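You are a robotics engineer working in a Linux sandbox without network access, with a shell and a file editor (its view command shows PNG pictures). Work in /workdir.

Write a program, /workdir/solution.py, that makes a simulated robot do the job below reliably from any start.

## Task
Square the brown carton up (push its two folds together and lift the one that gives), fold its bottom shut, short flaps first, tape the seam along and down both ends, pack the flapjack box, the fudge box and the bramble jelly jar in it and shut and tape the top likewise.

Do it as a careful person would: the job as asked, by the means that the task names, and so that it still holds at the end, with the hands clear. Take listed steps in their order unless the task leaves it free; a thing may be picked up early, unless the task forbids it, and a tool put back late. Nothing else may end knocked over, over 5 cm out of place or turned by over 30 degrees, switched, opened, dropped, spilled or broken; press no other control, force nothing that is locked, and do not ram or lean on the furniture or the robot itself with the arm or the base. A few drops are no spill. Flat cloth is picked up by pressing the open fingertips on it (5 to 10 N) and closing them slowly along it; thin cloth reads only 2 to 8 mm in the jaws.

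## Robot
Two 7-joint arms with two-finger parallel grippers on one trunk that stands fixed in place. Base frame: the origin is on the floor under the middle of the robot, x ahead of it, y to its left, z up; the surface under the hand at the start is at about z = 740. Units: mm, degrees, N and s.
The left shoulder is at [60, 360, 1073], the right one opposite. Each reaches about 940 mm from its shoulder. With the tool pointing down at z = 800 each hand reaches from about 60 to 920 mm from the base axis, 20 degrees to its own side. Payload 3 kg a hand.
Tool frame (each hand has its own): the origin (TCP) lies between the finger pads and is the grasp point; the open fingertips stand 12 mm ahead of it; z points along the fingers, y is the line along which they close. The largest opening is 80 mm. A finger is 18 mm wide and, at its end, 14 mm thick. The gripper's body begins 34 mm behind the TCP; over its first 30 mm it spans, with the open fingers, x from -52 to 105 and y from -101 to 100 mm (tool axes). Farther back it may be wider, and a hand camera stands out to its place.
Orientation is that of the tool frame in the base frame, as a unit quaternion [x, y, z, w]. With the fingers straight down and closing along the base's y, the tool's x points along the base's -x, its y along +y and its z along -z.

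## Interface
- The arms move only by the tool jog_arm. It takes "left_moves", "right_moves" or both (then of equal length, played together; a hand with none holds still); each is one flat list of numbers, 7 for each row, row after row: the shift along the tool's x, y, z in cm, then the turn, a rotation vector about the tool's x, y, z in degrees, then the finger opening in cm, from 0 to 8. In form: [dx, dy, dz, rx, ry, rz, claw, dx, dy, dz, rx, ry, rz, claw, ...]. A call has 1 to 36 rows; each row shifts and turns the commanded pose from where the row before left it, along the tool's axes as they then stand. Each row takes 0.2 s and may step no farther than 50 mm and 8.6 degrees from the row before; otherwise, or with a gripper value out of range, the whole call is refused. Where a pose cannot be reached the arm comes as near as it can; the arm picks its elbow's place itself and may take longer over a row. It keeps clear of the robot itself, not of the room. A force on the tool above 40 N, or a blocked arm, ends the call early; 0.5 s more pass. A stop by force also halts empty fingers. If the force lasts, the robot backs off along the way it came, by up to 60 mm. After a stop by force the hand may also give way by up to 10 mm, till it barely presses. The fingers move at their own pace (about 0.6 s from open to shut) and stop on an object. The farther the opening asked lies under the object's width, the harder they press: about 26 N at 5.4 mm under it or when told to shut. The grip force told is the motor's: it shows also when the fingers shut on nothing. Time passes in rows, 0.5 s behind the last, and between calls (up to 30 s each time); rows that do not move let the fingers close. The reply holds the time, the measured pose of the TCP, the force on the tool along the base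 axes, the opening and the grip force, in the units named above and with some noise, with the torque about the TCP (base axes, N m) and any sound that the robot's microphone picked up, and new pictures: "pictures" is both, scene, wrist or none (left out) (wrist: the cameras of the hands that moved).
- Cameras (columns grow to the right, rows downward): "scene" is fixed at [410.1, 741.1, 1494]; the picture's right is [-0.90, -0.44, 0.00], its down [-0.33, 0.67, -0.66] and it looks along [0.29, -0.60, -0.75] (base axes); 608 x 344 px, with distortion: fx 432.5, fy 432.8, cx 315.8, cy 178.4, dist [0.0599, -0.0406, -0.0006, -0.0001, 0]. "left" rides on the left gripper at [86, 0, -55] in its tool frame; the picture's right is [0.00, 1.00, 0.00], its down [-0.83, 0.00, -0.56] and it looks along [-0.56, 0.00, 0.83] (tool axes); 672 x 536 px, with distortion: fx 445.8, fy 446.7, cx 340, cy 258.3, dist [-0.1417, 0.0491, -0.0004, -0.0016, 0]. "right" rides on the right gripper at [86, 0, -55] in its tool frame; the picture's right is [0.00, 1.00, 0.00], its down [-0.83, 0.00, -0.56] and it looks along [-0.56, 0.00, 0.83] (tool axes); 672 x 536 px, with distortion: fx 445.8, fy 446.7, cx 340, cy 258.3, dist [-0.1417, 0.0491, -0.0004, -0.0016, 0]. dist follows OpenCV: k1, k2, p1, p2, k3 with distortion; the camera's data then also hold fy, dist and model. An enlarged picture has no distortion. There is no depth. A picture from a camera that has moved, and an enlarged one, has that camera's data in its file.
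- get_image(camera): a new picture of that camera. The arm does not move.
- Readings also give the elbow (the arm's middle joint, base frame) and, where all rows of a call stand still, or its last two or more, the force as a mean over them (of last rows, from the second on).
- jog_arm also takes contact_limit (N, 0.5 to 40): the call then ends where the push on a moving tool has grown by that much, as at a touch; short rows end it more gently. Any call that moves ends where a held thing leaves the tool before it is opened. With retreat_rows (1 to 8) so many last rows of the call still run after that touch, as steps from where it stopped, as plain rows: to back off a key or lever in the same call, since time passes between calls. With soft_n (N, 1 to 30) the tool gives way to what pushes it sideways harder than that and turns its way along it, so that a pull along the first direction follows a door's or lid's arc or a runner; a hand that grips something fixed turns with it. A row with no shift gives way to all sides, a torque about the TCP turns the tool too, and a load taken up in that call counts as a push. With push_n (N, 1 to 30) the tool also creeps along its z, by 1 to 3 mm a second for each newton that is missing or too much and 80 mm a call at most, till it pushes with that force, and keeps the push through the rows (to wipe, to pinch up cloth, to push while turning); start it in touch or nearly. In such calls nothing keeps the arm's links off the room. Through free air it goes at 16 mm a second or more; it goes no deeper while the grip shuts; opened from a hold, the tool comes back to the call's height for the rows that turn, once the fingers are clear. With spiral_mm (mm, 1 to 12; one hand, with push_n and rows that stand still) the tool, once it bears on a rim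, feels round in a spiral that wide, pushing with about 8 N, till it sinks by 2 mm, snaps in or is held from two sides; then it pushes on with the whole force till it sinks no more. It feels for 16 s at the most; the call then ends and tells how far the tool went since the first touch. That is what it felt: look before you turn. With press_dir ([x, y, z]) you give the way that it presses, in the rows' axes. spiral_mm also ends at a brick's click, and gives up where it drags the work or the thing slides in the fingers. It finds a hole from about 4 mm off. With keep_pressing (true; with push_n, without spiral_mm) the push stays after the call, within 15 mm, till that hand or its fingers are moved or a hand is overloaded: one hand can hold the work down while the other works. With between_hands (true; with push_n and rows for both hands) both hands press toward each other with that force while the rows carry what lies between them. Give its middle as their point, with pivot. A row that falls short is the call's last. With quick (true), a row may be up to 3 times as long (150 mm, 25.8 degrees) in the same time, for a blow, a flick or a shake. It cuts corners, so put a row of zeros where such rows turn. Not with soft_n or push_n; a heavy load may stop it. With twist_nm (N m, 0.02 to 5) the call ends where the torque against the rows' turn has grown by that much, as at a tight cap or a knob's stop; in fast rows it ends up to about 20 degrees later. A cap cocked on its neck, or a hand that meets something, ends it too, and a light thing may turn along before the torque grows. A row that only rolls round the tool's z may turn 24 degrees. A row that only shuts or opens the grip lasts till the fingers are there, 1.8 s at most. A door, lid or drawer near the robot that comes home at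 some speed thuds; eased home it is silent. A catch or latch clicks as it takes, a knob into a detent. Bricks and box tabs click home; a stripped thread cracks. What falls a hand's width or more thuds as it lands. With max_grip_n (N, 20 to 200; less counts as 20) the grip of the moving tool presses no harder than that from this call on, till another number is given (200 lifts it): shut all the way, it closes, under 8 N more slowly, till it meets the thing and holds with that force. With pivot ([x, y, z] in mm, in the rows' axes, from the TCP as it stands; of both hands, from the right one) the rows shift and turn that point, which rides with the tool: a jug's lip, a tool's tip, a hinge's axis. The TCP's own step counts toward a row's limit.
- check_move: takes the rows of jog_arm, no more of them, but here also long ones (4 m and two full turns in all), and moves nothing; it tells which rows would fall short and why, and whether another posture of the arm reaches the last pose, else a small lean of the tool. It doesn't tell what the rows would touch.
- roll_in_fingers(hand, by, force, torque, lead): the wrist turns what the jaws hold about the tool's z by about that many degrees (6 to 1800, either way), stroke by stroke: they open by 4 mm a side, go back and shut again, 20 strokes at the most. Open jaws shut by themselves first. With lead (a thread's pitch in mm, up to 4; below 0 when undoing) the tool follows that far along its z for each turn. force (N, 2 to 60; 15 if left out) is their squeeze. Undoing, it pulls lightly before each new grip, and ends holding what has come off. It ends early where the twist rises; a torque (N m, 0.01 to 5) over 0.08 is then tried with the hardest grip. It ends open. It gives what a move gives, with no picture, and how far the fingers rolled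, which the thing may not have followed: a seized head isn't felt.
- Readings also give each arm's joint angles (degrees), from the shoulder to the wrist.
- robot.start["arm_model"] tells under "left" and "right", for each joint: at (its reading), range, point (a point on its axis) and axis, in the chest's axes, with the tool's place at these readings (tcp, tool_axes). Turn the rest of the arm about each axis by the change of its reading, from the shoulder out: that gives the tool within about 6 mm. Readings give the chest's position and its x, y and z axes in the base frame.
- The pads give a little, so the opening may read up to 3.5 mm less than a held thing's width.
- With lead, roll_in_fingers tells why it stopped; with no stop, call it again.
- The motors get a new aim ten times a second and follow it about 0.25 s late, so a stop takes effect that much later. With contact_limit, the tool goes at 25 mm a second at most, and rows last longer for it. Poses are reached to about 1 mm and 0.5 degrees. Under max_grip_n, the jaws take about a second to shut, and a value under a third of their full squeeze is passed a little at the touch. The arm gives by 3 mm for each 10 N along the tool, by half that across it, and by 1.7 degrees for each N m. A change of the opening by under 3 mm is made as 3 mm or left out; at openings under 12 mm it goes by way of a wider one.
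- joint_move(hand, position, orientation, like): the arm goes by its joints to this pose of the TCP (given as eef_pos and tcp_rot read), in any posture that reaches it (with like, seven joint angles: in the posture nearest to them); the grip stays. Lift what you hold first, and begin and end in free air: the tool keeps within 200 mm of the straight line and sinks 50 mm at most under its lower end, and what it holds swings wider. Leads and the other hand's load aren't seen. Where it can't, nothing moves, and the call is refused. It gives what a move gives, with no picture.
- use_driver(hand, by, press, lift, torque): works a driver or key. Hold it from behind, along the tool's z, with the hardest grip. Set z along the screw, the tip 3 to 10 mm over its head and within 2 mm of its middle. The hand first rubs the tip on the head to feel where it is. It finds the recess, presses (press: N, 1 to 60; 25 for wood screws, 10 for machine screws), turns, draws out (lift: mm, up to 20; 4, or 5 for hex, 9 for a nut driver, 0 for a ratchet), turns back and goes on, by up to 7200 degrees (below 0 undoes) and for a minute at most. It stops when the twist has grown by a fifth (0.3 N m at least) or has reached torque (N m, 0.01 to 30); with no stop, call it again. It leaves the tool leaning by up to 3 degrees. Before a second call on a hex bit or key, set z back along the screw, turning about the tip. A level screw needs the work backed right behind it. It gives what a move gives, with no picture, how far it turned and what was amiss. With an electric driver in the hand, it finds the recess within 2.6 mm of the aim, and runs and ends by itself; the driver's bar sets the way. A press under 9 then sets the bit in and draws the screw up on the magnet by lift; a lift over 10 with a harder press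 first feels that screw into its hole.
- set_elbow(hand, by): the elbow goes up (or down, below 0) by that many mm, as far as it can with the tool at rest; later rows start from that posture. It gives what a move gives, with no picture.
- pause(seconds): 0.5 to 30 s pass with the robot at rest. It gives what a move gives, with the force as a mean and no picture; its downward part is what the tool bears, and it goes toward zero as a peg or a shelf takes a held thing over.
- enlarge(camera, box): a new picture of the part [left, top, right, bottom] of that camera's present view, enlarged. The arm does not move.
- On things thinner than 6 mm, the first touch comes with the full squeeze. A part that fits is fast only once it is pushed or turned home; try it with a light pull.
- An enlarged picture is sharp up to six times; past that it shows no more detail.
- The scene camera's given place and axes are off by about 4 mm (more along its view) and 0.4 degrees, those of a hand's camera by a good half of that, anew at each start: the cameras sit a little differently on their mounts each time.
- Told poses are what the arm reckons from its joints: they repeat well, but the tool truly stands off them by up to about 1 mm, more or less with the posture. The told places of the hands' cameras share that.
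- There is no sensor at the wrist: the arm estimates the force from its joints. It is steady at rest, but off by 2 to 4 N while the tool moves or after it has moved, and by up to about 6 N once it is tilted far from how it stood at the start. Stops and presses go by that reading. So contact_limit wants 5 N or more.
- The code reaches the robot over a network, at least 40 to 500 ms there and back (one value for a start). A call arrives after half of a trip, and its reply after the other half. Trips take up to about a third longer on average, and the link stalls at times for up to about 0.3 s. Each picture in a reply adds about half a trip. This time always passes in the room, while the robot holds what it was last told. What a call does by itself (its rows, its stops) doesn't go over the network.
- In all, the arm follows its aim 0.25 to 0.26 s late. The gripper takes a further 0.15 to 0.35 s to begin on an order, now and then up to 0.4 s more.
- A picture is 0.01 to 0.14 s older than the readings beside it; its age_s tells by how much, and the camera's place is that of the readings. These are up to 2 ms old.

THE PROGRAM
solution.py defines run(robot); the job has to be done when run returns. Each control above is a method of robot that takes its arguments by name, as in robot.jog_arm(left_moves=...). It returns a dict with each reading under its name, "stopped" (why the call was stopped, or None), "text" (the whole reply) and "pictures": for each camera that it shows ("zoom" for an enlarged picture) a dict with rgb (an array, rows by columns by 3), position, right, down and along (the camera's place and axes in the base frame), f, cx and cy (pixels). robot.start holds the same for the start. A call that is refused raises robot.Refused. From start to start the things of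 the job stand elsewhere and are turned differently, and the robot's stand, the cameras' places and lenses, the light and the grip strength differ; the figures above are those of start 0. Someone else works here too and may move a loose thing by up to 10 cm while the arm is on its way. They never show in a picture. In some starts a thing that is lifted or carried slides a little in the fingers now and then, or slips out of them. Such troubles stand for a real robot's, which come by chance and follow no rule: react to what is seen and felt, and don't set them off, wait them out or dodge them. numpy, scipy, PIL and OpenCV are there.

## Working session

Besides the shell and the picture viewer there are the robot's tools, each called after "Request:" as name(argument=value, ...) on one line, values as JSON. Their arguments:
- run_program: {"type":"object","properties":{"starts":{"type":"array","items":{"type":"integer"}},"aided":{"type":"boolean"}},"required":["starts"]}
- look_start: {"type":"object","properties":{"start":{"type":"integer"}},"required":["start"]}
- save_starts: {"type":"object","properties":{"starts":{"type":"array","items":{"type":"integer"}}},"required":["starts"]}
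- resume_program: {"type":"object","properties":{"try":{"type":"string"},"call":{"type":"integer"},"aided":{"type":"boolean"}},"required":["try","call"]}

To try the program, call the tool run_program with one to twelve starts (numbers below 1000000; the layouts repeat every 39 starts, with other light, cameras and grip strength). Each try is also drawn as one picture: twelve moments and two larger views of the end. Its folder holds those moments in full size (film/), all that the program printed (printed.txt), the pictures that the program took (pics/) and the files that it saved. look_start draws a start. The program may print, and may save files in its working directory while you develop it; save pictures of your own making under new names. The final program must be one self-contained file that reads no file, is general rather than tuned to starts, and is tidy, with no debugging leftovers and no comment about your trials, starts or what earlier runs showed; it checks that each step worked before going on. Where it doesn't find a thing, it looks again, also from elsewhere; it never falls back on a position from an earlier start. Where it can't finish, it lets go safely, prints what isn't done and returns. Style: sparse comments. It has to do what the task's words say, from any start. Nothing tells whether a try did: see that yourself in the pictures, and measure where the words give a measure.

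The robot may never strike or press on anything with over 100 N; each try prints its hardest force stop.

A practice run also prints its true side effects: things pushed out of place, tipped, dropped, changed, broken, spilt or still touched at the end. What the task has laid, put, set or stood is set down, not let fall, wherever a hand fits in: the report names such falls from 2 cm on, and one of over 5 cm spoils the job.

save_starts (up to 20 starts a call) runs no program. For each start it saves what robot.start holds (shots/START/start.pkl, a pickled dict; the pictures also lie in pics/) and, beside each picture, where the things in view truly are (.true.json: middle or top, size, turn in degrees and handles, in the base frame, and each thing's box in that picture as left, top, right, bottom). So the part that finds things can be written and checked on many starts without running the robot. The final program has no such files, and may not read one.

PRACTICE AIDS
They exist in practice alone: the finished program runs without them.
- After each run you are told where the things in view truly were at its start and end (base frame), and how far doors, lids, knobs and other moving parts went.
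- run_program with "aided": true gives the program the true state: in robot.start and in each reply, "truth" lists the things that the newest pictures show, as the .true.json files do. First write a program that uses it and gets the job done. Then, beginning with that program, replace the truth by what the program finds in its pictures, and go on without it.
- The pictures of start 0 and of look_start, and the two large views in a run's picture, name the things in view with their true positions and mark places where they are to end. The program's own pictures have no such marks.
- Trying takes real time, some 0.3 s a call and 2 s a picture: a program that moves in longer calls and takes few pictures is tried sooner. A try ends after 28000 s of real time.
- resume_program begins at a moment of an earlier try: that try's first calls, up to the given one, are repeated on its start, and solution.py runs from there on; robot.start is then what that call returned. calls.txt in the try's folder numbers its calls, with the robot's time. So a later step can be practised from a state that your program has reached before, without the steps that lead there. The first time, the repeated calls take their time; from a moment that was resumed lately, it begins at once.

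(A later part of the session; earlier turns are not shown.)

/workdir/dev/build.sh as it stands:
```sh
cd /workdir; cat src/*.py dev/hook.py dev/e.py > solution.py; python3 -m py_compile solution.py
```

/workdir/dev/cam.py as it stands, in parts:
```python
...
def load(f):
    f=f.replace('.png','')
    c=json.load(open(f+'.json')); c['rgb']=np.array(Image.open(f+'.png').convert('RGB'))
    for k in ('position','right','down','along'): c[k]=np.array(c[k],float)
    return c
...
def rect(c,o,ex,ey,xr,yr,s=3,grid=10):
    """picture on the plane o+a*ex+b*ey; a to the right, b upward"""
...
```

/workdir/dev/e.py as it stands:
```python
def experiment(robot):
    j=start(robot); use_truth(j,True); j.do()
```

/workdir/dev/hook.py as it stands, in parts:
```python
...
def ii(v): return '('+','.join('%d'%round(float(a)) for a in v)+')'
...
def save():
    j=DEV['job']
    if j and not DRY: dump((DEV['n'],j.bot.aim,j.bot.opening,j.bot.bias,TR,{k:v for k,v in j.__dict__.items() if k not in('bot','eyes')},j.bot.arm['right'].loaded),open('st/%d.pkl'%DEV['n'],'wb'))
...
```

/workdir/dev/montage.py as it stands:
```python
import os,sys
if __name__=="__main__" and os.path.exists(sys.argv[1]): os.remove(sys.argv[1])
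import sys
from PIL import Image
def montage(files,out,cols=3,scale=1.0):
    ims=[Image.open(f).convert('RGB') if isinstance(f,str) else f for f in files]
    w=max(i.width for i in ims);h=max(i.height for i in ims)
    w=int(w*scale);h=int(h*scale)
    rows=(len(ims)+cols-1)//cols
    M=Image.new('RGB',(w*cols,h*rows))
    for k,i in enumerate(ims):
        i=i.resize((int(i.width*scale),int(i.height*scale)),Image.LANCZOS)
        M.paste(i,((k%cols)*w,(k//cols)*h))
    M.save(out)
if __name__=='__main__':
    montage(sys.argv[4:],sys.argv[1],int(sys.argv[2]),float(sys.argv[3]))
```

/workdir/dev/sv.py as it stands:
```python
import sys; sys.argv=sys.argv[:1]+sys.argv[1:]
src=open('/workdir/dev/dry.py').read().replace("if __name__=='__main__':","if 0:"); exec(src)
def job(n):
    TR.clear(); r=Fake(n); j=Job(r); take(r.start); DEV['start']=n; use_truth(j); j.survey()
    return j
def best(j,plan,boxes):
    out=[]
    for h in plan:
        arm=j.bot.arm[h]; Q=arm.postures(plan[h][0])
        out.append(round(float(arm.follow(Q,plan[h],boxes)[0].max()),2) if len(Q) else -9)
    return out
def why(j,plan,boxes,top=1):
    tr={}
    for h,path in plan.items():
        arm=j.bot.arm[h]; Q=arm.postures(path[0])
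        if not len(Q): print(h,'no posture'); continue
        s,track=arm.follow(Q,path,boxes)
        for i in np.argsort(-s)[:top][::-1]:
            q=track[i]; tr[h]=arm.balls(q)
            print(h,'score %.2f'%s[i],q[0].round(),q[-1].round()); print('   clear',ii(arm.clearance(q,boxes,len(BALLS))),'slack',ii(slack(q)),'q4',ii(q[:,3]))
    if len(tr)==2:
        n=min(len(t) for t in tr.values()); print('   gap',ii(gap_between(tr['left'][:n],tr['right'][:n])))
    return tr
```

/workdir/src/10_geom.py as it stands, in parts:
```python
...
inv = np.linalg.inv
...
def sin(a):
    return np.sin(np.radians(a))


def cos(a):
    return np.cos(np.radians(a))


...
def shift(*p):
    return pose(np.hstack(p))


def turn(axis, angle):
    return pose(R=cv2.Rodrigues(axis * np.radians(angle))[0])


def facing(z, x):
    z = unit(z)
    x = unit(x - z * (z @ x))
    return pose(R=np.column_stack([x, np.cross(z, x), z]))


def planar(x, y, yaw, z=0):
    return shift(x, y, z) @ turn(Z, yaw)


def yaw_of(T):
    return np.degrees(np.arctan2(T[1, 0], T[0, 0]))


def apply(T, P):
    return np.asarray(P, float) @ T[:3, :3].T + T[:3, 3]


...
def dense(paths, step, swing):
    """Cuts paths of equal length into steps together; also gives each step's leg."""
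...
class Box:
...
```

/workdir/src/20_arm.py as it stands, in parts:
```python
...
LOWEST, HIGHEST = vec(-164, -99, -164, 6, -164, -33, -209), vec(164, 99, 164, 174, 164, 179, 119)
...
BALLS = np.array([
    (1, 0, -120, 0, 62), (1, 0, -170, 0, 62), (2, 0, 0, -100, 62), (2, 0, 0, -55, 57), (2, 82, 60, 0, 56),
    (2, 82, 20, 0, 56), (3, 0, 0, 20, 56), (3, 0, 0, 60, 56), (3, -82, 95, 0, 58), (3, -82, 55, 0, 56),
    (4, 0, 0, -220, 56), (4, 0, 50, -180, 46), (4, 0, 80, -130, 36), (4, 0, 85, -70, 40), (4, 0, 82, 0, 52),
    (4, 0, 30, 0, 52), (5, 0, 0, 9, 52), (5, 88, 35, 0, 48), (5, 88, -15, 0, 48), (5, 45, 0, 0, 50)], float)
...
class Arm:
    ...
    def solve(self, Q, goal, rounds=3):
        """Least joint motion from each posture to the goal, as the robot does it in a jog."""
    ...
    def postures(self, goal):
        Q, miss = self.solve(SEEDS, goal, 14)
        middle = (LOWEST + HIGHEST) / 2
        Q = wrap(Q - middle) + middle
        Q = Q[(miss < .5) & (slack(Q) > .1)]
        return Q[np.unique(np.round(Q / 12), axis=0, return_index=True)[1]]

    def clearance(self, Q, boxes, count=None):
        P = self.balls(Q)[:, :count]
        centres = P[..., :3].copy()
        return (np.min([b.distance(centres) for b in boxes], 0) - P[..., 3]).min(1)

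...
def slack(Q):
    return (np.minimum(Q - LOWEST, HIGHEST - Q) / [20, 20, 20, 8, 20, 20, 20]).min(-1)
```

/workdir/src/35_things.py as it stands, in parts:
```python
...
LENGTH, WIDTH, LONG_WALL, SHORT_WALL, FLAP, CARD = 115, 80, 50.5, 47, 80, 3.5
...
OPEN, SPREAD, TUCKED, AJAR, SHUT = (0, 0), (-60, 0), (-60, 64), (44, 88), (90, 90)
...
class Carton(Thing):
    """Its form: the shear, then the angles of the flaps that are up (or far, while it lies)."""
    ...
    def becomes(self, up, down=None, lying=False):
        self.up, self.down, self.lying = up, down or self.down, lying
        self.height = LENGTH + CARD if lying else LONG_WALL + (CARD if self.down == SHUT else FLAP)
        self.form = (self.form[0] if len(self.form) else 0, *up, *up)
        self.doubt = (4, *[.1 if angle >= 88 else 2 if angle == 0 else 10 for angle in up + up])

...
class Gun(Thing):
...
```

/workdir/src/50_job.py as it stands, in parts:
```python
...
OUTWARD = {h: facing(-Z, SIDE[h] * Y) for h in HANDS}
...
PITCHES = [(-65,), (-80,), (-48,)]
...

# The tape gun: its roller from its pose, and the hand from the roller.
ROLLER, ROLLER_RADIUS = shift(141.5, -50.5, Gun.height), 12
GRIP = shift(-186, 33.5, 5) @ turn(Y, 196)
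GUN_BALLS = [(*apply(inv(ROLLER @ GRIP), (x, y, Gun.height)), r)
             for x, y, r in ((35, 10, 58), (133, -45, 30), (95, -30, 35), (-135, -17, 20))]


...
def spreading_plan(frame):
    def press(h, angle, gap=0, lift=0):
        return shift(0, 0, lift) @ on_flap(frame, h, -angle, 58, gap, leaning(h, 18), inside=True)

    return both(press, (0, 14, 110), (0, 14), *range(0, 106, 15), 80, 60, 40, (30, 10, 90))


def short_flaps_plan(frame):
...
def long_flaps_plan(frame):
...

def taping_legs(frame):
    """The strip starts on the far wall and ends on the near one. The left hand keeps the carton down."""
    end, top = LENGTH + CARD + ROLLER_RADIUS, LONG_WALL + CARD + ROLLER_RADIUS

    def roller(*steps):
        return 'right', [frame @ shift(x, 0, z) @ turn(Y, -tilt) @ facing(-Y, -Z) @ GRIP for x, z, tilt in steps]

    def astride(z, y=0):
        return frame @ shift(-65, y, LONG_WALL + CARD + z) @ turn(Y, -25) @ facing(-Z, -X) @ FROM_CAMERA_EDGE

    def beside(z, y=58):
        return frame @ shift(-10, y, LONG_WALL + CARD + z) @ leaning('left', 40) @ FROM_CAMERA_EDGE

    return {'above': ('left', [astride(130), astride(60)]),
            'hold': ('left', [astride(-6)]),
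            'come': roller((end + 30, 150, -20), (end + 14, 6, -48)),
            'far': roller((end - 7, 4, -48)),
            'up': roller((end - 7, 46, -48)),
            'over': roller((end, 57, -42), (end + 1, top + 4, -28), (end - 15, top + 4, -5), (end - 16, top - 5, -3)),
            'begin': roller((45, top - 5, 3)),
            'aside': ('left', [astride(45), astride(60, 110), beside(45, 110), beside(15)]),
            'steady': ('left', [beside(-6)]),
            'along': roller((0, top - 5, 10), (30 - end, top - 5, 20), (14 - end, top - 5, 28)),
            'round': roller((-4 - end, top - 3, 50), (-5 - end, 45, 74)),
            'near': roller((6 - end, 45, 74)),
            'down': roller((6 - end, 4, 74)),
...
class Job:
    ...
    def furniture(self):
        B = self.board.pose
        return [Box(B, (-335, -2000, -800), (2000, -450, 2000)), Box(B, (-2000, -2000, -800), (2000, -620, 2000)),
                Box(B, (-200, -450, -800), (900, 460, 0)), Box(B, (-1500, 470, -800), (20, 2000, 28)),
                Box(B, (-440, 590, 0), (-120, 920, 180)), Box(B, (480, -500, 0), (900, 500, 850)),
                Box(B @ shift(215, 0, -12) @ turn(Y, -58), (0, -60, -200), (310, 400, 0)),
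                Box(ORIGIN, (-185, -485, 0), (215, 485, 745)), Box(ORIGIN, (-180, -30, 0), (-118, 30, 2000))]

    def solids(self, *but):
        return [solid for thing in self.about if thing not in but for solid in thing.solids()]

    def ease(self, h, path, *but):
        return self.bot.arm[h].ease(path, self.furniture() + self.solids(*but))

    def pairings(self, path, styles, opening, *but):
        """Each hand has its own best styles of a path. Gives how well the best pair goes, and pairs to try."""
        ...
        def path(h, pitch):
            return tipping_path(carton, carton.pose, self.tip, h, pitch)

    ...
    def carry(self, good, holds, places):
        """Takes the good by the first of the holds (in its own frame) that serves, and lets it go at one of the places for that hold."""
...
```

```bash
cd /workdir && sh dev/build.sh && cat > tmp/s1.py <<'E'
import sys; n=int(sys.argv[1]); sys.argv=sys.argv[:1]
exec(open('/workdir/dev/sv.py').read())
j=job(n); B=j.board.pose
print(ii(B[:3,3]),yaw_of(B))
import time
for v,u,yaw in itertools.product((-82,),(-20,10,40,70),(54,66,78,90)):
    work=B@planar(v,u,yaw); row=[]
    for z in (LONG_WALL+FLAP,LONG_WALL+CARD):
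        F=work@shift(0,0,z)
        L=taping_legs(F)
        pins=[F @ shift(0, 60, SHORT_WALL + CARD + 12 + z) @ OUTWARD['left'] for z in (110, 50, -21)]
        r=[j.ease('left',p,j.flat) for p in (spreading_plan(F)['left'],short_flaps_plan(F)['left'],pins,long_flaps_plan(F)['left'],[T for h,l in L.values() if h=='left' for T in l])]
        r+=[j.ease('right',p,j.flat) for p in (spreading_plan(F)['right'],short_flaps_plan(F)['right'],long_flaps_plan(F)['right'])]
        j.bot.arm['right'].carry(GUN_BALLS); r.append(j.ease('right',[T for h,l in L.values() if h=='right' for T in l],j.flat,j.gun)); j.bot.arm['right'].carry([])
        row.append(' '.join('%4.1f'%max(x,-1) for x in r))
    print(v,u,yaw,' | '.join(row))
E
OMP_NUM_THREADS=1 python3 tmp/s1.py 14 & OMP_NUM_THREADS=1 python3 tmp/s1.py 21 > tmp/o2; wait; cat tmp/o2; python3 - <<'E'
import json,glob
for n in (14,21,22,23,31,38):
    for f in glob.glob(f'/workdir/shots/{n}/pics/*.true.json'):
        for t in json.load(open(f))['things']:
            if t['name']=='packing board': print(n,t['centre'],t['yaw']); break
        else: continue
        break
E
```

```text
(518,-435,752) -45.0
-82 -20 54  1.0  1.0 -1.0  1.0 -1.0  1.0  1.0  1.0  0.7 |  1.0  1.0  1.0  1.0 -1.0  1.0  1.0  1.0 -0.6
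-82 -20 66  1.0  1.0 -1.0  1.0 -1.0  1.0  1.0  1.0  0.9 |  1.0  1.0  1.0  1.0 -1.0  1.0  1.0  1.0 -0.0
-82 -20 78  1.0 -1.0 -1.0  1.0 -1.0  1.0  1.0  1.0  0.9 |  1.0 -1.0  1.0  1.0 -1.0  1.0  1.0  1.0  1.0
-82 -20 90  1.0 -1.0 -1.0  1.0 -1.0  1.0  1.0  1.0  0.9 |  1.0 -1.0  1.0  1.0 -1.0  1.0  1.0  1.0  1.0
-82 10 54  1.0  1.0  0.9  1.0 -1.0  1.0  1.0  1.0  0.7 |  1.0  1.0  1.0  1.0  0.8  1.0  1.0  1.0 -0.6
-82 10 66  1.0  1.0  1.0  1.0 -1.0  1.0  1.0  1.0  0.8 |  1.0  1.0  1.0  1.0 -1.0  1.0  1.0  1.0 -0.0
-82 10 78  1.0 -1.0  1.0  1.0 -1.0  1.0  1.0  1.0  0.7 |  1.0  1.0  1.0  1.0 -1.0  1.0  1.0  1.0  0.9
-82 10 90  1.0 -1.0  1.0  1.0 -1.0  1.0  1.0  1.0  0.7 |  1.0 -1.0  1.0  1.0 -1.0  1.0  1.0  1.0  0.5
-82 40 54  1.0  1.0  1.0  1.0 -1.0  1.0  1.0  1.0  0.7 |  1.0  1.0  1.0  1.0  1.0  1.0  1.0  1.0 -0.0
-82 40 66  1.0  1.0  1.0  1.0 -1.0  1.0  1.0  1.0  0.6 |  1.0  1.0  1.0  1.0 -1.0  1.0  1.0  1.0 -0.0
-82 40 78  1.0  1.0  1.0  1.0 -1.0  1.0  1.0  1.0  0.5 |  1.0  1.0  1.0  1.0 -1.0  1.0  1.0  1.0  0.6
-82 40 90  1.0 -1.0  1.0  1.0 -1.0  1.0  1.0  1.0  0.5 |  1.0 -1.0  1.0  1.0 -1.0  1.0  1.0  1.0  0.1
-82 70 54  1.0  1.0  1.0  1.0  1.0  1.0  1.0  1.0  0.7 |  1.0  1.0  1.0  1.0  1.0  1.0  1.0  1.0 -0.1
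-82 70 66  1.0  1.0  1.0  1.0 -1.0  1.0  1.0  1.0  0.4 |  1.0  1.0  1.0  1.0 -1.0  1.0  1.0  1.0 -0.0
-82 70 78  1.0  1.0  1.0  1.0 -1.0  1.0  1.0  1.0  0.2 |  1.0  1.0  1.0  1.0 -1.0  1.0  1.0  1.0 -0.1
-82 70 90  1.0 -1.0  1.0  1.0 -1.0  1.0  1.0  1.0 -0.0 |  1.0 -1.0  1.0  1.0 -1.0  1.0  1.0  1.0 -0.0
(547,-419,752) -45.0
-82 -20 54  1.0  1.0 -1.0  1.0 -1.0  1.0  1.0  1.0  0.6 |  1.0  1.0  1.0  1.0 -1.0  1.0  1.0  1.0 -0.6
-82 -20 66  1.0  1.0 -1.0  1.0 -1.0  1.0  1.0  1.0  0.7 |  1.0  1.0  1.0  1.0 -1.0  1.0  1.0  1.0 -0.0
-82 -20 78  1.0 -1.0 -1.0  1.0 -1.0  1.0  1.0  1.0  0.6 |  1.0  1.0  1.0  1.0 -1.0  1.0  1.0  1.0  0.7
-82 -20 90  1.0 -1.0 -1.0  1.0 -1.0  1.0  1.0  1.0  0.7 |  1.0 -1.0  1.0  1.0 -1.0  1.0  1.0  1.0  0.4
-82 10 54  1.0  1.0  0.6  1.0 -1.0  1.0  1.0  1.0  0.7 |  1.0  1.0  1.0  1.0  1.0  1.0  1.0  1.0 -0.6
-82 10 66  1.0  1.0  1.0  1.0 -1.0  1.0  1.0  1.0  0.5 |  1.0  1.0  1.0  1.0 -1.0  1.0  1.0  1.0 -0.0
-82 10 78  1.0  1.0  1.0  1.0 -1.0  1.0  1.0  1.0  0.4 |  1.0  1.0  1.0  1.0 -1.0  1.0  1.0  1.0  0.3
-82 10 90  1.0 -1.0  1.0  1.0 -1.0  1.0  1.0  1.0  0.3 |  1.0 -1.0  1.0  1.0 -1.0  1.0  1.0  1.0 -0.0
-82 40 54  1.0  1.0  1.0  1.0  0.9  1.0  1.0  1.0  0.6 |  1.0  1.0  1.0  1.0  1.0  1.0  1.0  1.0 -0.6
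-82 40 66  1.0  1.0  1.0  1.0 -1.0  1.0  1.0  1.0  0.3 |  1.0  1.0  1.0  1.0 -1.0  1.0  1.0  1.0 -1.0
-82 40 78  1.0  1.0  1.0  1.0 -1.0  1.0  1.0  1.0 -0.0 |  1.0  1.0  1.0  1.0 -1.0  1.0  1.0  1.0 -0.1
-82 40 90  1.0 -1.0  1.0  1.0 -1.0  1.0  1.0  1.0 -0.0 |  1.0 -1.0  1.0  1.0 -1.0  1.0  1.0  1.0 -0.0
-82 70 54  1.0  1.0  1.0  1.0  1.0  1.0  1.0  1.0  0.4 |  1.0  1.0  1.0  1.0  1.0  1.0  1.0  1.0 -0.6
-82 70 66  1.0  1.0  1.0  1.0 -1.0  1.0  1.0  1.0 -1.0 |  1.0  1.0  1.0  1.0 -1.0  1.0  1.0  1.0 -1.0
-82 70 78  1.0  1.0  1.0  1.0 -1.0  1.0  1.0  1.0 -0.0 |  1.0  1.0  1.0  1.0 -1.0  1.0  1.0  1.0 -0.0
-82 70 90  1.0 -1.0  1.0  1.0 -1.0  1.0  1.0  1.0 -1.0 |  1.0  1.0  1.0  1.0 -1.0  1.0  1.0  1.0 -1.0
14 [518.0, -435.0, 746.0] -135.0
21 [547.0, -419.0, 746.0] -135.0
22 [526.0, -431.0, 746.0] -135.0
23 [536.0, -429.0, 746.0] -135.0
31 [535.0, -428.0, 746.0] -135.0
38 [540.0, -410.0, 746.0] -135.0
```

```bash
cd /workdir && cat > tmp/s2.py <<'E'
import sys; n=int(sys.argv[1]); sys.argv=sys.argv[:1]
exec(open('/workdir/dev/sv.py').read())
j=job(n); B=j.board.pose
def detail(h,path,boxes,top=3):
    arm=j.bot.arm[h]; Q=arm.postures(path[0]); rows=[]
    if not len(Q): print('no posture'); return
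    poses,legs=dense({0:path},60,12)
    for q in Q:
        t=[q]; ms=[0]
        for T,leg in zip(poses[0],legs):
            q,m=arm.solve(q,T); q=q[0]; t[leg:]=[q]; ms[leg:]=[m[0]]
        t=np.array(t); cl=arm.clearance(t,boxes,len(BALLS)); rows.append((min(cl.min()/30,slack(t).min(),1-max(ms),(t[:,3].min()-22)/15),t,cl,ms))
    rows.sort(key=lambda r:-r[0])
    for sc,t,cl,ms in rows[:top]:
        print('%.2f'%sc,ii(t[0]),'clear',ii(cl),'\n   slack',ii(20*slack(t)),'joint',ii(np.argmin(np.minimum(t-LOWEST,HIGHEST-t)/[20,20,20,8,20,20,20],1)+1),'miss',ii(ms))
for v,u,yaw in ((-82,10,54),(-82,40,54)):
    F=B@planar(v,u,yaw,54); L=taping_legs(F)
    j.bot.arm['right'].carry(GUN_BALLS)
    detail('right',[T for h,l in L.values() if h=='right' for T in l],j.furniture()+j.solids(j.flat,j.gun))
E
OMP_NUM_THREADS=1 python3 tmp/s2.py 21
```

```text
-0.64 (2,47,-26,78,110,125,84) clear (93,-19,-10,12,24,52,95,93,137,135,117,101,76,77,86,75,106,124,111,27) 
   slack (35,16,19,18,22,36,44,44,40,39,43,45,53,56,59,66,58,50,52,47) joint (7,7,7,7,7,7,6,6,6,6,6,6,6,4,4,4,6,6,6,6) miss (0,0,0,0,0,0,0,0,0,0,0,0,0,0,0,0,0,0,0,0)
-0.64 (4,48,-30,79,112,126,84) clear (93,-19,-10,12,24,52,95,93,137,141,123,114,85,77,86,75,106,124,111,23) 
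   slack (35,15,19,17,22,36,43,42,38,37,41,44,52,57,60,66,57,49,50,47) joint (7,7,7,7,7,7,6,6,6,6,6,6,6,4,4,4,6,6,6,6) miss (0,0,0,0,0,0,0,0,0,0,0,0,0,0,0,0,0,0,0,0)
-0.64 (5,48,-31,79,113,126,84) clear (93,-19,-10,12,24,52,95,93,137,143,125,119,89,77,86,75,106,124,111,19) 
   slack (35,15,19,17,22,36,42,41,37,36,40,43,52,57,60,66,57,48,50,48) joint (7,7,7,7,7,7,6,6,6,6,6,6,6,4,4,4,6,6,6,6) miss (0,0,0,0,0,0,0,0,0,0,0,0,0,0,0,0,0,0,0,0)
-0.64 (-6,48,-11,73,103,116,84) clear (93,-19,-10,12,24,52,95,93,127,120,95,80,61,80,84,75,104,107,96,39) 
   slack (35,13,18,16,21,35,54,53,50,48,49,50,56,55,58,64,62,56,56,48) joint (7,7,7,7,7,7,6,6,6,6,6,6,6,4,4,4,6,6,6,6) miss (0,0,0,0,0,0,0,0,0,0,0,0,0,0,0,0,0,0,0,0)
-0.64 (-3,49,-17,73,106,118,85) clear (93,-19,-10,12,24,52,95,93,134,126,106,90,69,94,99,75,106,117,112,39) 
   slack (34,13,17,16,21,35,51,50,47,46,47,49,55,55,58,65,61,54,55,48) joint (7,7,7,7,7,7,6,6,6,6,6,6,6,4,4,4,6,6,6,6) miss (0,0,0,0,0,0,0,0,0,0,0,0,0,0,0,0,0,0,0,0)
-0.64 (-8,48,-8,73,100,115,84) clear (93,-19,-10,12,24,52,95,93,124,116,89,75,58,73,77,75,94,98,87,39) 
   slack (35,13,18,17,21,36,56,55,52,50,50,51,56,55,58,64,63,57,57,48) joint (7,7,7,7,7,7,6,6,6,6,6,6,6,4,4,4,6,6,6,6) miss (0,0,0,0,0,0,0,0,0,0,0,0,0,0,0,0,0,0,0,0)
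```

```bash
cd /workdir && python3 - <<'E'
import re
p='src/50_job.py'; s=open(p).read()
s=s.replace('''# The tape gun: its roller from its pose, and the hand from the roller.
ROLLER, ROLLER_RADIUS = shift(141.5, -50.5, Gun.height), 12
GRIP = shift(-186, 33.5, 5) @ turn(Y, 196)
GUN_BALLS = [(*apply(inv(ROLLER @ GRIP), (x, y, Gun.height)), r)
             for x, y, r in ((35, 10, 58), (133, -45, 30), (95, -30, 35), (-135, -17, 20))]
''','''# The tape gun's roller from its pose, and the ways that the hand can take the gun, from the roller.
ROLLER, ROLLER_RADIUS = shift(141.5, -50.5, Gun.height), 12
GRIPS = [shift(-186, 33.5, 5) @ turn(Y, 180 + tilt) for tilt in (16, -4)]


def gun_balls(grip):
    return [(*apply(inv(ROLLER @ grip), (x, y, Gun.height)), r)
            for x, y, r in ((35, 10, 58), (133, -45, 30), (95, -30, 35), (-135, -17, 20))]
''')
s=s.replace('def taping_legs(frame):','def taping_legs(frame, grip):').replace('facing(-Y, -Z) @ GRIP for','facing(-Y, -Z) @ grip for')
s=s.replace("[astride(130), astride(60)]","[astride(95), astride(60)]")
open(p,'w').write(s)
E
sh dev/build.sh; cat > tmp/s1.py <<'E'
import sys; n=int(sys.argv[1]); sys.argv=sys.argv[:1]
exec(open('/workdir/dev/sv.py').read())
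j=job(n); B=j.board.pose
print(ii(B[:3,3]),yaw_of(B))
import time
for v,u,yaw in itertools.product((-82,),(10,40,70),(30,42,54,66)):
    work=B@planar(v,u,yaw); row=[]
    for z in (LONG_WALL+FLAP,LONG_WALL+CARD):
        F=work@shift(0,0,z)
        L=taping_legs(F,GRIPS[0])
        pins=[F @ shift(0, 60, SHORT_WALL + CARD + 12 + z) @ OUTWARD['left'] for z in (110, 50, -21)]
        r=[j.ease('left',p,j.flat) for p in (short_flaps_plan(F)['left'],pins,[T for h,l in L.values() if h=='left' for T in l])]
        for g in GRIPS+[shift(-186, 33.5, 5) @ turn(Y, 166)]:
            L=taping_legs(F,g)
            j.bot.arm['right'].carry(gun_balls(g)); r.append(j.ease('right',[T for h,l in L.values() if h=='right' for T in l],j.flat,j.gun)); j.bot.arm['right'].carry([])
        row.append(' '.join('%4.1f'%max(x,-1) for x in r))
    s=[Carton(),Carton()]; s[0].becomes(SHUT,OPEN); s[1].becomes(SHUT,OPEN,lying=True)
    print(v,u,yaw,' | '.join(row),'| tip',['%.2f'%j.pairings(partial(tipping_path,c,work,work),PITCHES,40,j.flat)[0] for c in s])
E
OMP_NUM_THREADS=1 python3 tmp/s1.py 14 & OMP_NUM_THREADS=1 python3 tmp/s1.py 21 > tmp/o2; wait; cat tmp/o2
```

```text
(518,-435,752) -45.0
-82 10 30  1.0 -1.0  1.0 -0.0 -0.0 -0.1 |  1.0  1.0  1.0 -0.1 -1.0 -0.0 | tip ['0.95', '0.85']
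-82 10 42  1.0 -1.0  1.0  0.5  0.0 -0.0 |  1.0  1.0  1.0 -0.3 -0.1 -1.0 | tip ['1.00', '1.00']
-82 10 54  1.0  0.9 -1.0  0.7  0.2 -0.0 |  1.0  1.0  1.0 -0.6 -0.1 -0.1 | tip ['0.03', '0.28']
-82 10 66  1.0  1.0 -1.0  0.8  0.3 -0.1 |  1.0  1.0 -1.0 -0.0 -0.2 -0.1 | tip ['-1.00', '-1.00']
-82 40 30  1.0 -1.0  1.0 -0.0 -0.0 -0.0 |  1.0  1.0  1.0 -0.2 -0.5 -0.0 | tip ['1.00', '1.00']
-82 40 42  1.0  1.0  1.0  0.5 -0.0 -0.0 |  1.0  1.0  1.0 -0.8 -0.1 -1.0 | tip ['1.00', '1.00']
-82 40 54  1.0  1.0  1.0  0.7  0.3 -0.0 |  1.0  1.0  1.0 -0.0 -0.0 -1.0 | tip ['0.24', '0.48']
-82 40 66  1.0  1.0 -1.0  0.6 -0.1 -1.0 |  1.0  1.0 -1.0 -0.0 -0.1 -0.1 | tip ['-1.00', '-1.00']
-82 70 30  1.0 -1.0  1.0 -0.0 -0.0 -0.1 |  1.0  1.0  1.0 -0.6 -1.0 -0.1 | tip ['1.00', '1.00']
-82 70 42  1.0  1.0  1.0  0.5 -0.0 -1.0 |  1.0  1.0  1.0 -0.8 -0.1 -0.1 | tip ['1.00', '1.00']
-82 70 54  1.0  1.0  1.0  0.7 -0.1 -0.2 |  1.0  1.0  1.0 -0.1 -0.0 -1.0 | tip ['0.44', '0.48']
-82 70 66  1.0  1.0 -1.0  0.4 -1.0 -1.0 |  1.0  1.0 -1.0 -0.0 -1.0 -0.8 | tip ['-1.00', '-1.00']
(547,-419,752) -45.0
-82 10 30  1.0 -1.0  1.0 -0.0 -0.0 -0.1 |  1.0  0.9  1.0 -0.1 -0.0 -0.4 | tip ['0.95', '0.85']
-82 10 42  1.0 -1.0  1.0  0.5  0.0 -0.0 |  1.0  1.0  1.0 -0.6 -0.1 -1.0 | tip ['1.00', '1.00']
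-82 10 54  1.0  0.6 -1.0  0.7 -0.0 -0.1 |  1.0  1.0  1.0 -0.6 -0.1 -1.0 | tip ['0.28', '0.53']
-82 10 66  1.0  1.0 -1.0  0.5 -0.0 -0.2 |  1.0  1.0 -1.0 -0.0 -1.0 -1.0 | tip ['-1.00', '-1.00']
-82 40 30  1.0 -1.0  1.0 -0.0 -0.0 -0.0 |  1.0  1.0  1.0 -0.3 -0.7 -1.0 | tip ['1.00', '1.00']
-82 40 42  1.0 -1.0  1.0  0.5 -0.0 -0.0 |  1.0  1.0  1.0 -0.8 -0.1 -0.1 | tip ['1.00', '1.00']
-82 40 54  1.0  1.0  1.0  0.6 -0.1 -0.9 |  1.0  1.0  1.0 -0.6 -1.0 -1.0 | tip ['0.49', '0.75']
-82 40 66  1.0  1.0 -1.0  0.3 -0.4 -1.0 |  1.0  1.0 -1.0 -1.0 -1.0 -1.0 | tip ['-1.00', '-1.00']
-82 70 30  1.0 -1.0  1.0 -0.0 -0.0 -0.0 |  1.0  1.0  1.0 -0.6 -1.0 -1.0 | tip ['1.00', '1.00']
-82 70 42  1.0  1.0  1.0  0.5 -0.0 -1.0 |  1.0  1.0  1.0 -0.8 -0.0 -0.0 | tip ['1.00', '1.00']
-82 70 54  1.0  1.0  1.0  0.4 -1.0 -1.0 |  1.0  1.0  1.0 -0.6 -1.0 -0.6 | tip ['0.70', '0.81']
-82 70 66  1.0  1.0 -1.0 -1.0 -1.0 -1.0 |  1.0  1.0  0.8 -1.0 -1.0 -1.0 | tip ['-1.00', '-1.00']
```

```bash
cd /workdir && python3 - <<'E'
import json,glob,numpy as np
names={}
for n in range(39):
    T={}
    for f in glob.glob(f'/workdir/shots/{n}/pics/*.true.json'):
        for t in json.load(open(f))['things']: T[t['name']]=t
    if 'packing board' not in T: continue
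    b=T['packing board']; a=np.radians(b['yaw']+90); R=np.array([[np.cos(a),np.sin(a),0],[-np.sin(a),np.cos(a),0],[0,0,1]])
    for k,t in T.items():
        if 'carton' in k or 'box' in k or 'jar' in k or k=='packing board': continue
        if 'centre' in t: names.setdefault(k,[]).append((n,tuple((R@(np.array(t['centre'])-b['centre'])).round().astype(int).tolist()),t.get('size'),round((t.get('yaw',0)-b['yaw']+180)%360-180),t.get('tilt')))
for k,v in names.items():
    print(k,len(v),v[0][2]); print('  ',' '.join('%d:%s/%s/%s'%(x[0],str(x[1]).replace(' ',''),x[3],x[4]) for x in v[:39]) if 'gun' not in k else '')
E
```

```text
blue tape gun 32 [307.0, 125.0, 58.0]
   
fruit bowl 4 [290.0, 286.0, 95.0]
   1:(-271,781,71)/-90/0 9:(-282,763,71)/-90/0 11:(-272,787,71)/-90/0 35:(-263,734,71)/-91/0
mandarin 5 [62.0, 62.0, 47.0]
   4:(-234,755,132)/-110/24 18:(-241,765,132)/-110/24 29:(-258,749,132)/-109/24 32:(-234,763,132)/-110/24 38:(-233,736,132)/-110/24
apple 9 [75.0, 75.0, 66.0]
   4:(-225,731,81)/-70/25 9:(-234,728,81)/-70/25 18:(-306,760,145)/88/20 29:(-323,743,145)/89/20 30:(-234,728,81)/-70/25 32:(-299,758,145)/88/20 34:(-218,724,81)/-71/25 35:(-216,698,81)/-71/25 38:(-224,712,81)/-70/25
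orange 7 [74.0, 76.0, 72.0]
   4:(-292,705,86)/4/13 15:(-298,689,86)/4/13 18:(-300,714,86)/4/13 28:(-292,679,86)/4/13 29:(-315,698,86)/5/13 35:(-284,673,86)/3/13 38:(-291,686,86)/4/13
```

```bash
cd /workdir && python3 dev/montage.py tmp/m.png 3 0.9 shots/14/pics/000_scene.png shots/21/pics/000_scene.png shots/22/pics/000_scene.png shots/23/pics/000_scene.png shots/31/pics/000_scene.png shots/38/pics/000_scene.png; grep -rl leaflet runs/*/ 2>/dev/null | head -5; ls runs/044_start30 | head -30
```

```text
runs/014_start4/st/2.pkl
runs/014_start4/st/20.pkl
runs/014_start4/st/23.pkl
runs/014_start4/st/11.pkl
runs/014_start4/st/24.pkl
calls.txt
film
film.png
log.txt
pics
printed.txt
solution.py
st
```

View /workdir/tmp/m.png

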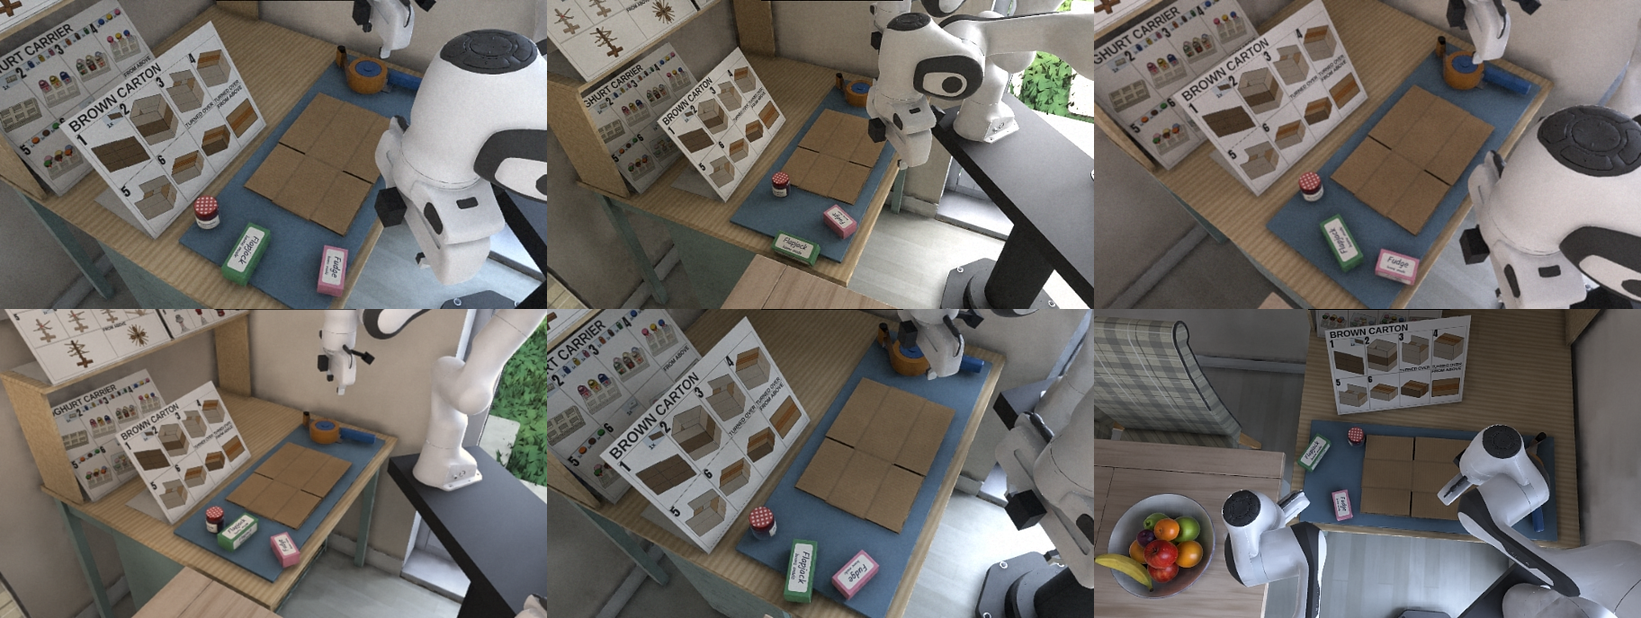

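```bash
cd /workdir && cat > tmp/s3.py <<'E'
import sys; sys.path.insert(0,'/workdir/dev')
from cam import *
import glob
def board(n):
    for f in glob.glob(f'/workdir/shots/{n}/pics/*.true.json'):
        for t in json.load(open(f))['things']:
            if t['name']=='packing board':
                a=np.radians(t['yaw']+90); return np.array(t['centre']),np.array([[np.cos(a),np.sin(a),0],[-np.sin(a),np.cos(a),0],[0,0,1]])
ims=[]
for n in (0,1,4,5,6,14,21,22,23,31,38,30):
    c=load(f'/workdir/shots/{n}/pics/000_scene'); o,R=board(n); o[2]=740
    im=rect(c,o,-R[1],R[0],(-450,150),(130,330),s=.9,grid=25); cv2.putText(im,str(n),(500,170),0,.6,(255,0,0),2); ims.append(im)
Image.fromarray(np.vstack([np.hstack(ims[i:i+3]) for i in range(0,12,3)])).save('/workdir/tmp/m.png')
E
python3 tmp/s3.py; python3 - <<'E'
import pickle,sys
sys.argv=sys.argv[:1]
class U(pickle.Unpickler):
    def persistent_load(s,n): return dict
d=U(open('/workdir/runs/014_start4/st/20.pkl','rb')).load()
for x in d if isinstance(d,(tuple,list)) else d.values():
    if isinstance(x,dict):
        for k,v in x.items():
            if 'leaflet' in str(k) or 'board' in str(k): print(k,v)
E
```

```text
packing board {'name': 'packing board', 'centre': [623.0, 23.0, 746.0], 'size': [800.0, 340.0, 12.0], 'yaw': -90.0, 'tilt': 0, 'foot_top_z': [740.0, 752.0]}
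carton leaflet {'name': 'carton leaflet', 'centre': [932.0, 227.0, 873.0], 'size': [420.0, 193.0, 265.0], 'yaw': -91.0, 'tilt': 0, 'foot_top_z': [740.0, 1005.0]}
board {'name': 'packing board', 'centre': [623.0, 23.0, 746.0], 'size': [800.0, 340.0, 12.0], 'yaw': -90.0, 'tilt': 0, 'foot_top_z': [740.0, 752.0]}
```

View /workdir/tmp/m.png

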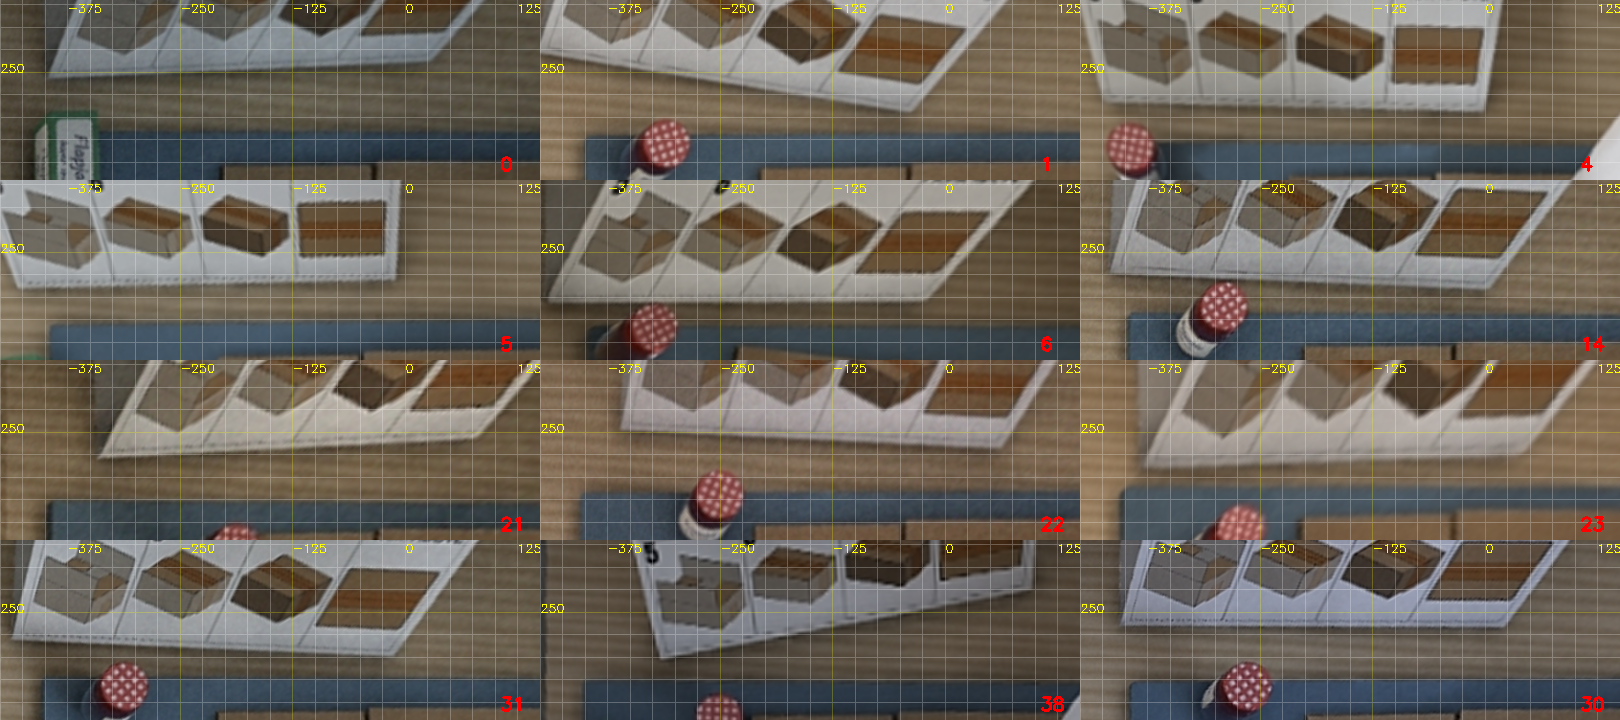

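```bash
cd /workdir && python3 - <<'E'
p='src/50_job.py'; s=open(p).read()
s=s.replace("Box(B @ shift(215, 0, -12) @ turn(Y, -58), (0, -60, -200), (310, 400, 0))","Box(B @ shift(203, 0, -12) @ turn(Y, -55), (0, -100, -200), (325, 450, 0))")
s=s.replace('def taping_legs(frame, grip):','def taping_legs(frame, grip, FT=-48):').replace("(end + 14, 6, -48)","(end + 14, 6, FT)").replace("4, -48)","4, FT)").replace("46, -48)","46, FT)")
s=s.replace("for z in (110, 50, -21)]","for z in (75, 50, -21)]")
open(p,'w').write(s)
E
sh dev/build.sh; cat > tmp/s1.py <<'E'
import sys; n=int(sys.argv[1]); sys.argv=sys.argv[:1]
exec(open('/workdir/dev/sv.py').read())
j=job(n); B=j.board.pose
print(ii(B[:3,3]),yaw_of(B))
import time
for v,u,yaw in itertools.product((-82,-100),(10,40),(42,48,54,60,66)):
    work=B@planar(v,u,yaw); row=[]
    for z in (LONG_WALL+FLAP,LONG_WALL+CARD):
        F=work@shift(0,0,z)
        L=taping_legs(F,GRIPS[0])
        pins=[F @ shift(0, 60, SHORT_WALL + CARD + 12 + z) @ OUTWARD['left'] for z in (75, 50, -21)]
        r=[j.ease('left',p,j.flat) for p in (pins,[T for h,l in L.values() if h=='left' for T in l])]
        for b,ft in ((16,-48),(26,-48))+(((16,-40),(26,-40)) if z<100 else ()):
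            g=shift(-186, 33.5, 5) @ turn(Y, 180+b)
            L=taping_legs(F,g,ft)
            j.bot.arm['right'].carry(gun_balls(g)); r.append(j.ease('right',[T for h,l in L.values() if h=='right' for T in l],j.flat,j.gun,*(j.goods if z<100 else ()))); j.bot.arm['right'].carry([])
        row.append(' '.join('%4.1f'%max(x,-1) for x in r))
    s=[Carton(),Carton()]; s[0].becomes(SHUT,OPEN); s[1].becomes(SHUT,OPEN,lying=True)
    print(v,u,yaw,' | '.join(row),'| tip',*['%.2f'%j.pairings(partial(tipping_path,c,work,work),PITCHES,40,j.flat)[0] for c in s])
E
OMP_NUM_THREADS=1 python3 tmp/s1.py 31 & OMP_NUM_THREADS=1 python3 tmp/s1.py 21 > tmp/o2; wait; cat tmp/o2
```

```text
(535,-428,752) -45.0
-82 10 42  0.9  1.0  0.5  0.9 |  1.0  1.0 -0.5 -0.1 -0.5 -0.1 | tip 1.00 1.00
-82 10 48  1.0  1.0  0.6  0.9 |  1.0  1.0 -0.9 -0.5 -0.4 -0.2 | tip 0.82 0.93
-82 10 54  1.0 -1.0  0.7  1.0 |  1.0  1.0 -0.7 -0.4 -0.3 -0.2 | tip 0.17 0.41
-82 10 60  1.0 -1.0  0.7  0.9 |  1.0 -1.0 -0.1 -0.0 -0.0  0.0 | tip -1.00 -1.00
-82 10 66  1.0 -1.0  0.6  0.8 |  1.0 -1.0 -0.0  0.0  0.2  0.3 | tip -1.00 -1.00
-82 40 42  1.0  1.0  0.5  0.9 |  1.0  1.0 -0.9 -0.6 -0.5 -0.2 | tip 1.00 1.00
-82 40 48  1.0  1.0  0.6  0.9 |  1.0  1.0 -0.9 -0.5 -0.4 -0.2 | tip 0.90 1.00
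-82 40 54  1.0  1.0  0.7  0.9 |  1.0  1.0 -0.7 -0.0 -0.3 -0.0 | tip 0.37 0.63
-82 40 60  1.0 -1.0  0.6  0.8 |  1.0  0.9 -0.1 -0.2 -0.0  0.0 | tip -1.00 -0.00
-82 40 66  1.0 -1.0  0.4  0.7 |  1.0 -1.0 -0.2  0.0  0.2  0.3 | tip -1.00 -1.00
-100 10 42  1.0  1.0  0.7  1.0 |  1.0  1.0 -0.0 -0.1  0.0  0.2 | tip 1.00 1.00
-100 10 48  1.0  1.0  1.0  1.0 |  1.0  1.0 -0.0 -0.1  0.1  0.2 | tip 0.76 0.85
-100 10 54  1.0  1.0  0.9  1.0 |  1.0  1.0 -0.0  0.0  0.2  0.3 | tip 0.12 0.37
-100 10 60  1.0 -1.0  0.9  1.0 |  1.0  1.0 -0.0  0.2  0.4  0.5 | tip -1.00 -1.00
-100 10 66  1.0 -1.0  0.8  0.9 |  1.0 -1.0  0.3  0.5  0.7  0.8 | tip -1.00 -1.00
-100 40 42  1.0  1.0  0.6  1.0 |  1.0  1.0 -0.1 -0.1  0.0  0.2 | tip 1.00 1.00
-100 40 48  1.0  1.0  0.9  1.0 |  1.0  1.0 -0.1 -0.1  0.1  0.2 | tip 0.83 1.00
-100 40 54  1.0  1.0  0.8  1.0 |  1.0  1.0 -0.3  0.0  0.2  0.3 | tip 0.33 0.58
-100 40 60  1.0  1.0  0.7  0.9 |  1.0  1.0 -0.0  0.2  0.4  0.5 | tip -1.00 -0.06
-100 40 66  1.0 -1.0  0.6  0.8 |  1.0  0.9  0.3  0.5  0.7  0.8 | tip -1.00 -1.00
(547,-419,752) -45.0
-82 10 42  1.0  1.0  0.5  0.9 |  1.0  1.0 -0.6 -0.1 -0.5 -0.1 | tip 1.00 1.00
-82 10 48  1.0  1.0  0.6  0.9 |  1.0  1.0 -0.9 -0.5 -0.4 -0.2 | tip 0.78 1.00
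-82 10 54  1.0 -1.0  0.7  0.9 |  1.0  1.0 -0.7 -0.4 -0.3 -0.2 | tip 0.28 0.53
-82 10 60  1.0 -1.0  0.6  0.8 |  1.0 -1.0 -0.0 -0.0 -0.1  0.0 | tip -1.00 -1.00
-82 10 66  1.0 -1.0  0.5  0.7 |  1.0 -1.0 -0.1  0.0  0.2  0.3 | tip -1.00 -1.00
-82 40 42  1.0  1.0  0.5  0.9 |  1.0  1.0 -0.9 -0.6 -0.5 -0.2 | tip 1.00 1.00
-82 40 48  1.0  1.0  0.6  0.9 |  1.0  1.0 -0.9 -0.5 -0.4 -0.2 | tip 1.00 1.00
-82 40 54  1.0  1.0  0.6  0.8 |  1.0  1.0 -0.7 -0.0 -0.3 -0.1 | tip 0.49 0.75
-82 40 60  1.0 -1.0  0.4  0.7 |  1.0  1.0 -0.0 -0.2 -0.1  0.0 | tip -0.06 0.09
-82 40 66  1.0 -1.0  0.3  0.6 |  1.0 -1.0 -1.0  0.0  0.2  0.3 | tip -1.00 -1.00
-100 10 42  1.0  1.0  0.7  1.0 |  1.0  1.0 -0.1 -0.1  0.0  0.2 | tip 1.00 1.00
-100 10 48  1.0  1.0  0.9  1.0 |  1.0  1.0 -0.1 -0.1  0.1  0.2 | tip 0.87 0.99
-100 10 54  1.0  1.0  0.8  1.0 |  1.0  1.0 -0.0  0.0  0.2  0.3 | tip 0.23 0.48
-100 10 60  1.0 -1.0  0.8  1.0 |  1.0  1.0 -0.0  0.2  0.4  0.5 | tip -1.00 -1.00
-100 10 66  1.0 -1.0  0.7  0.9 |  1.0 -1.0  0.3  0.5  0.7  0.8 | tip -1.00 -1.00
-100 40 42  1.0  1.0  0.6  1.0 |  1.0  1.0 -0.1 -0.1  0.0  0.2 | tip 1.00 1.00
-100 40 48  1.0  1.0  0.9  1.0 |  1.0  1.0 -0.1 -0.0  0.1  0.2 | tip 0.94 1.00
-100 40 54  1.0  1.0  0.7  1.0 |  1.0  1.0 -0.3  0.0  0.2  0.3 | tip 0.43 0.70
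-100 40 60  1.0  1.0  0.6  0.8 |  1.0  1.0 -0.0  0.2  0.4  0.5 | tip -0.11 0.06
-100 40 66  1.0 -1.0  0.5  0.7 |  1.0  1.0  0.3  0.5  0.7  0.8 | tip -1.00 -1.00
```

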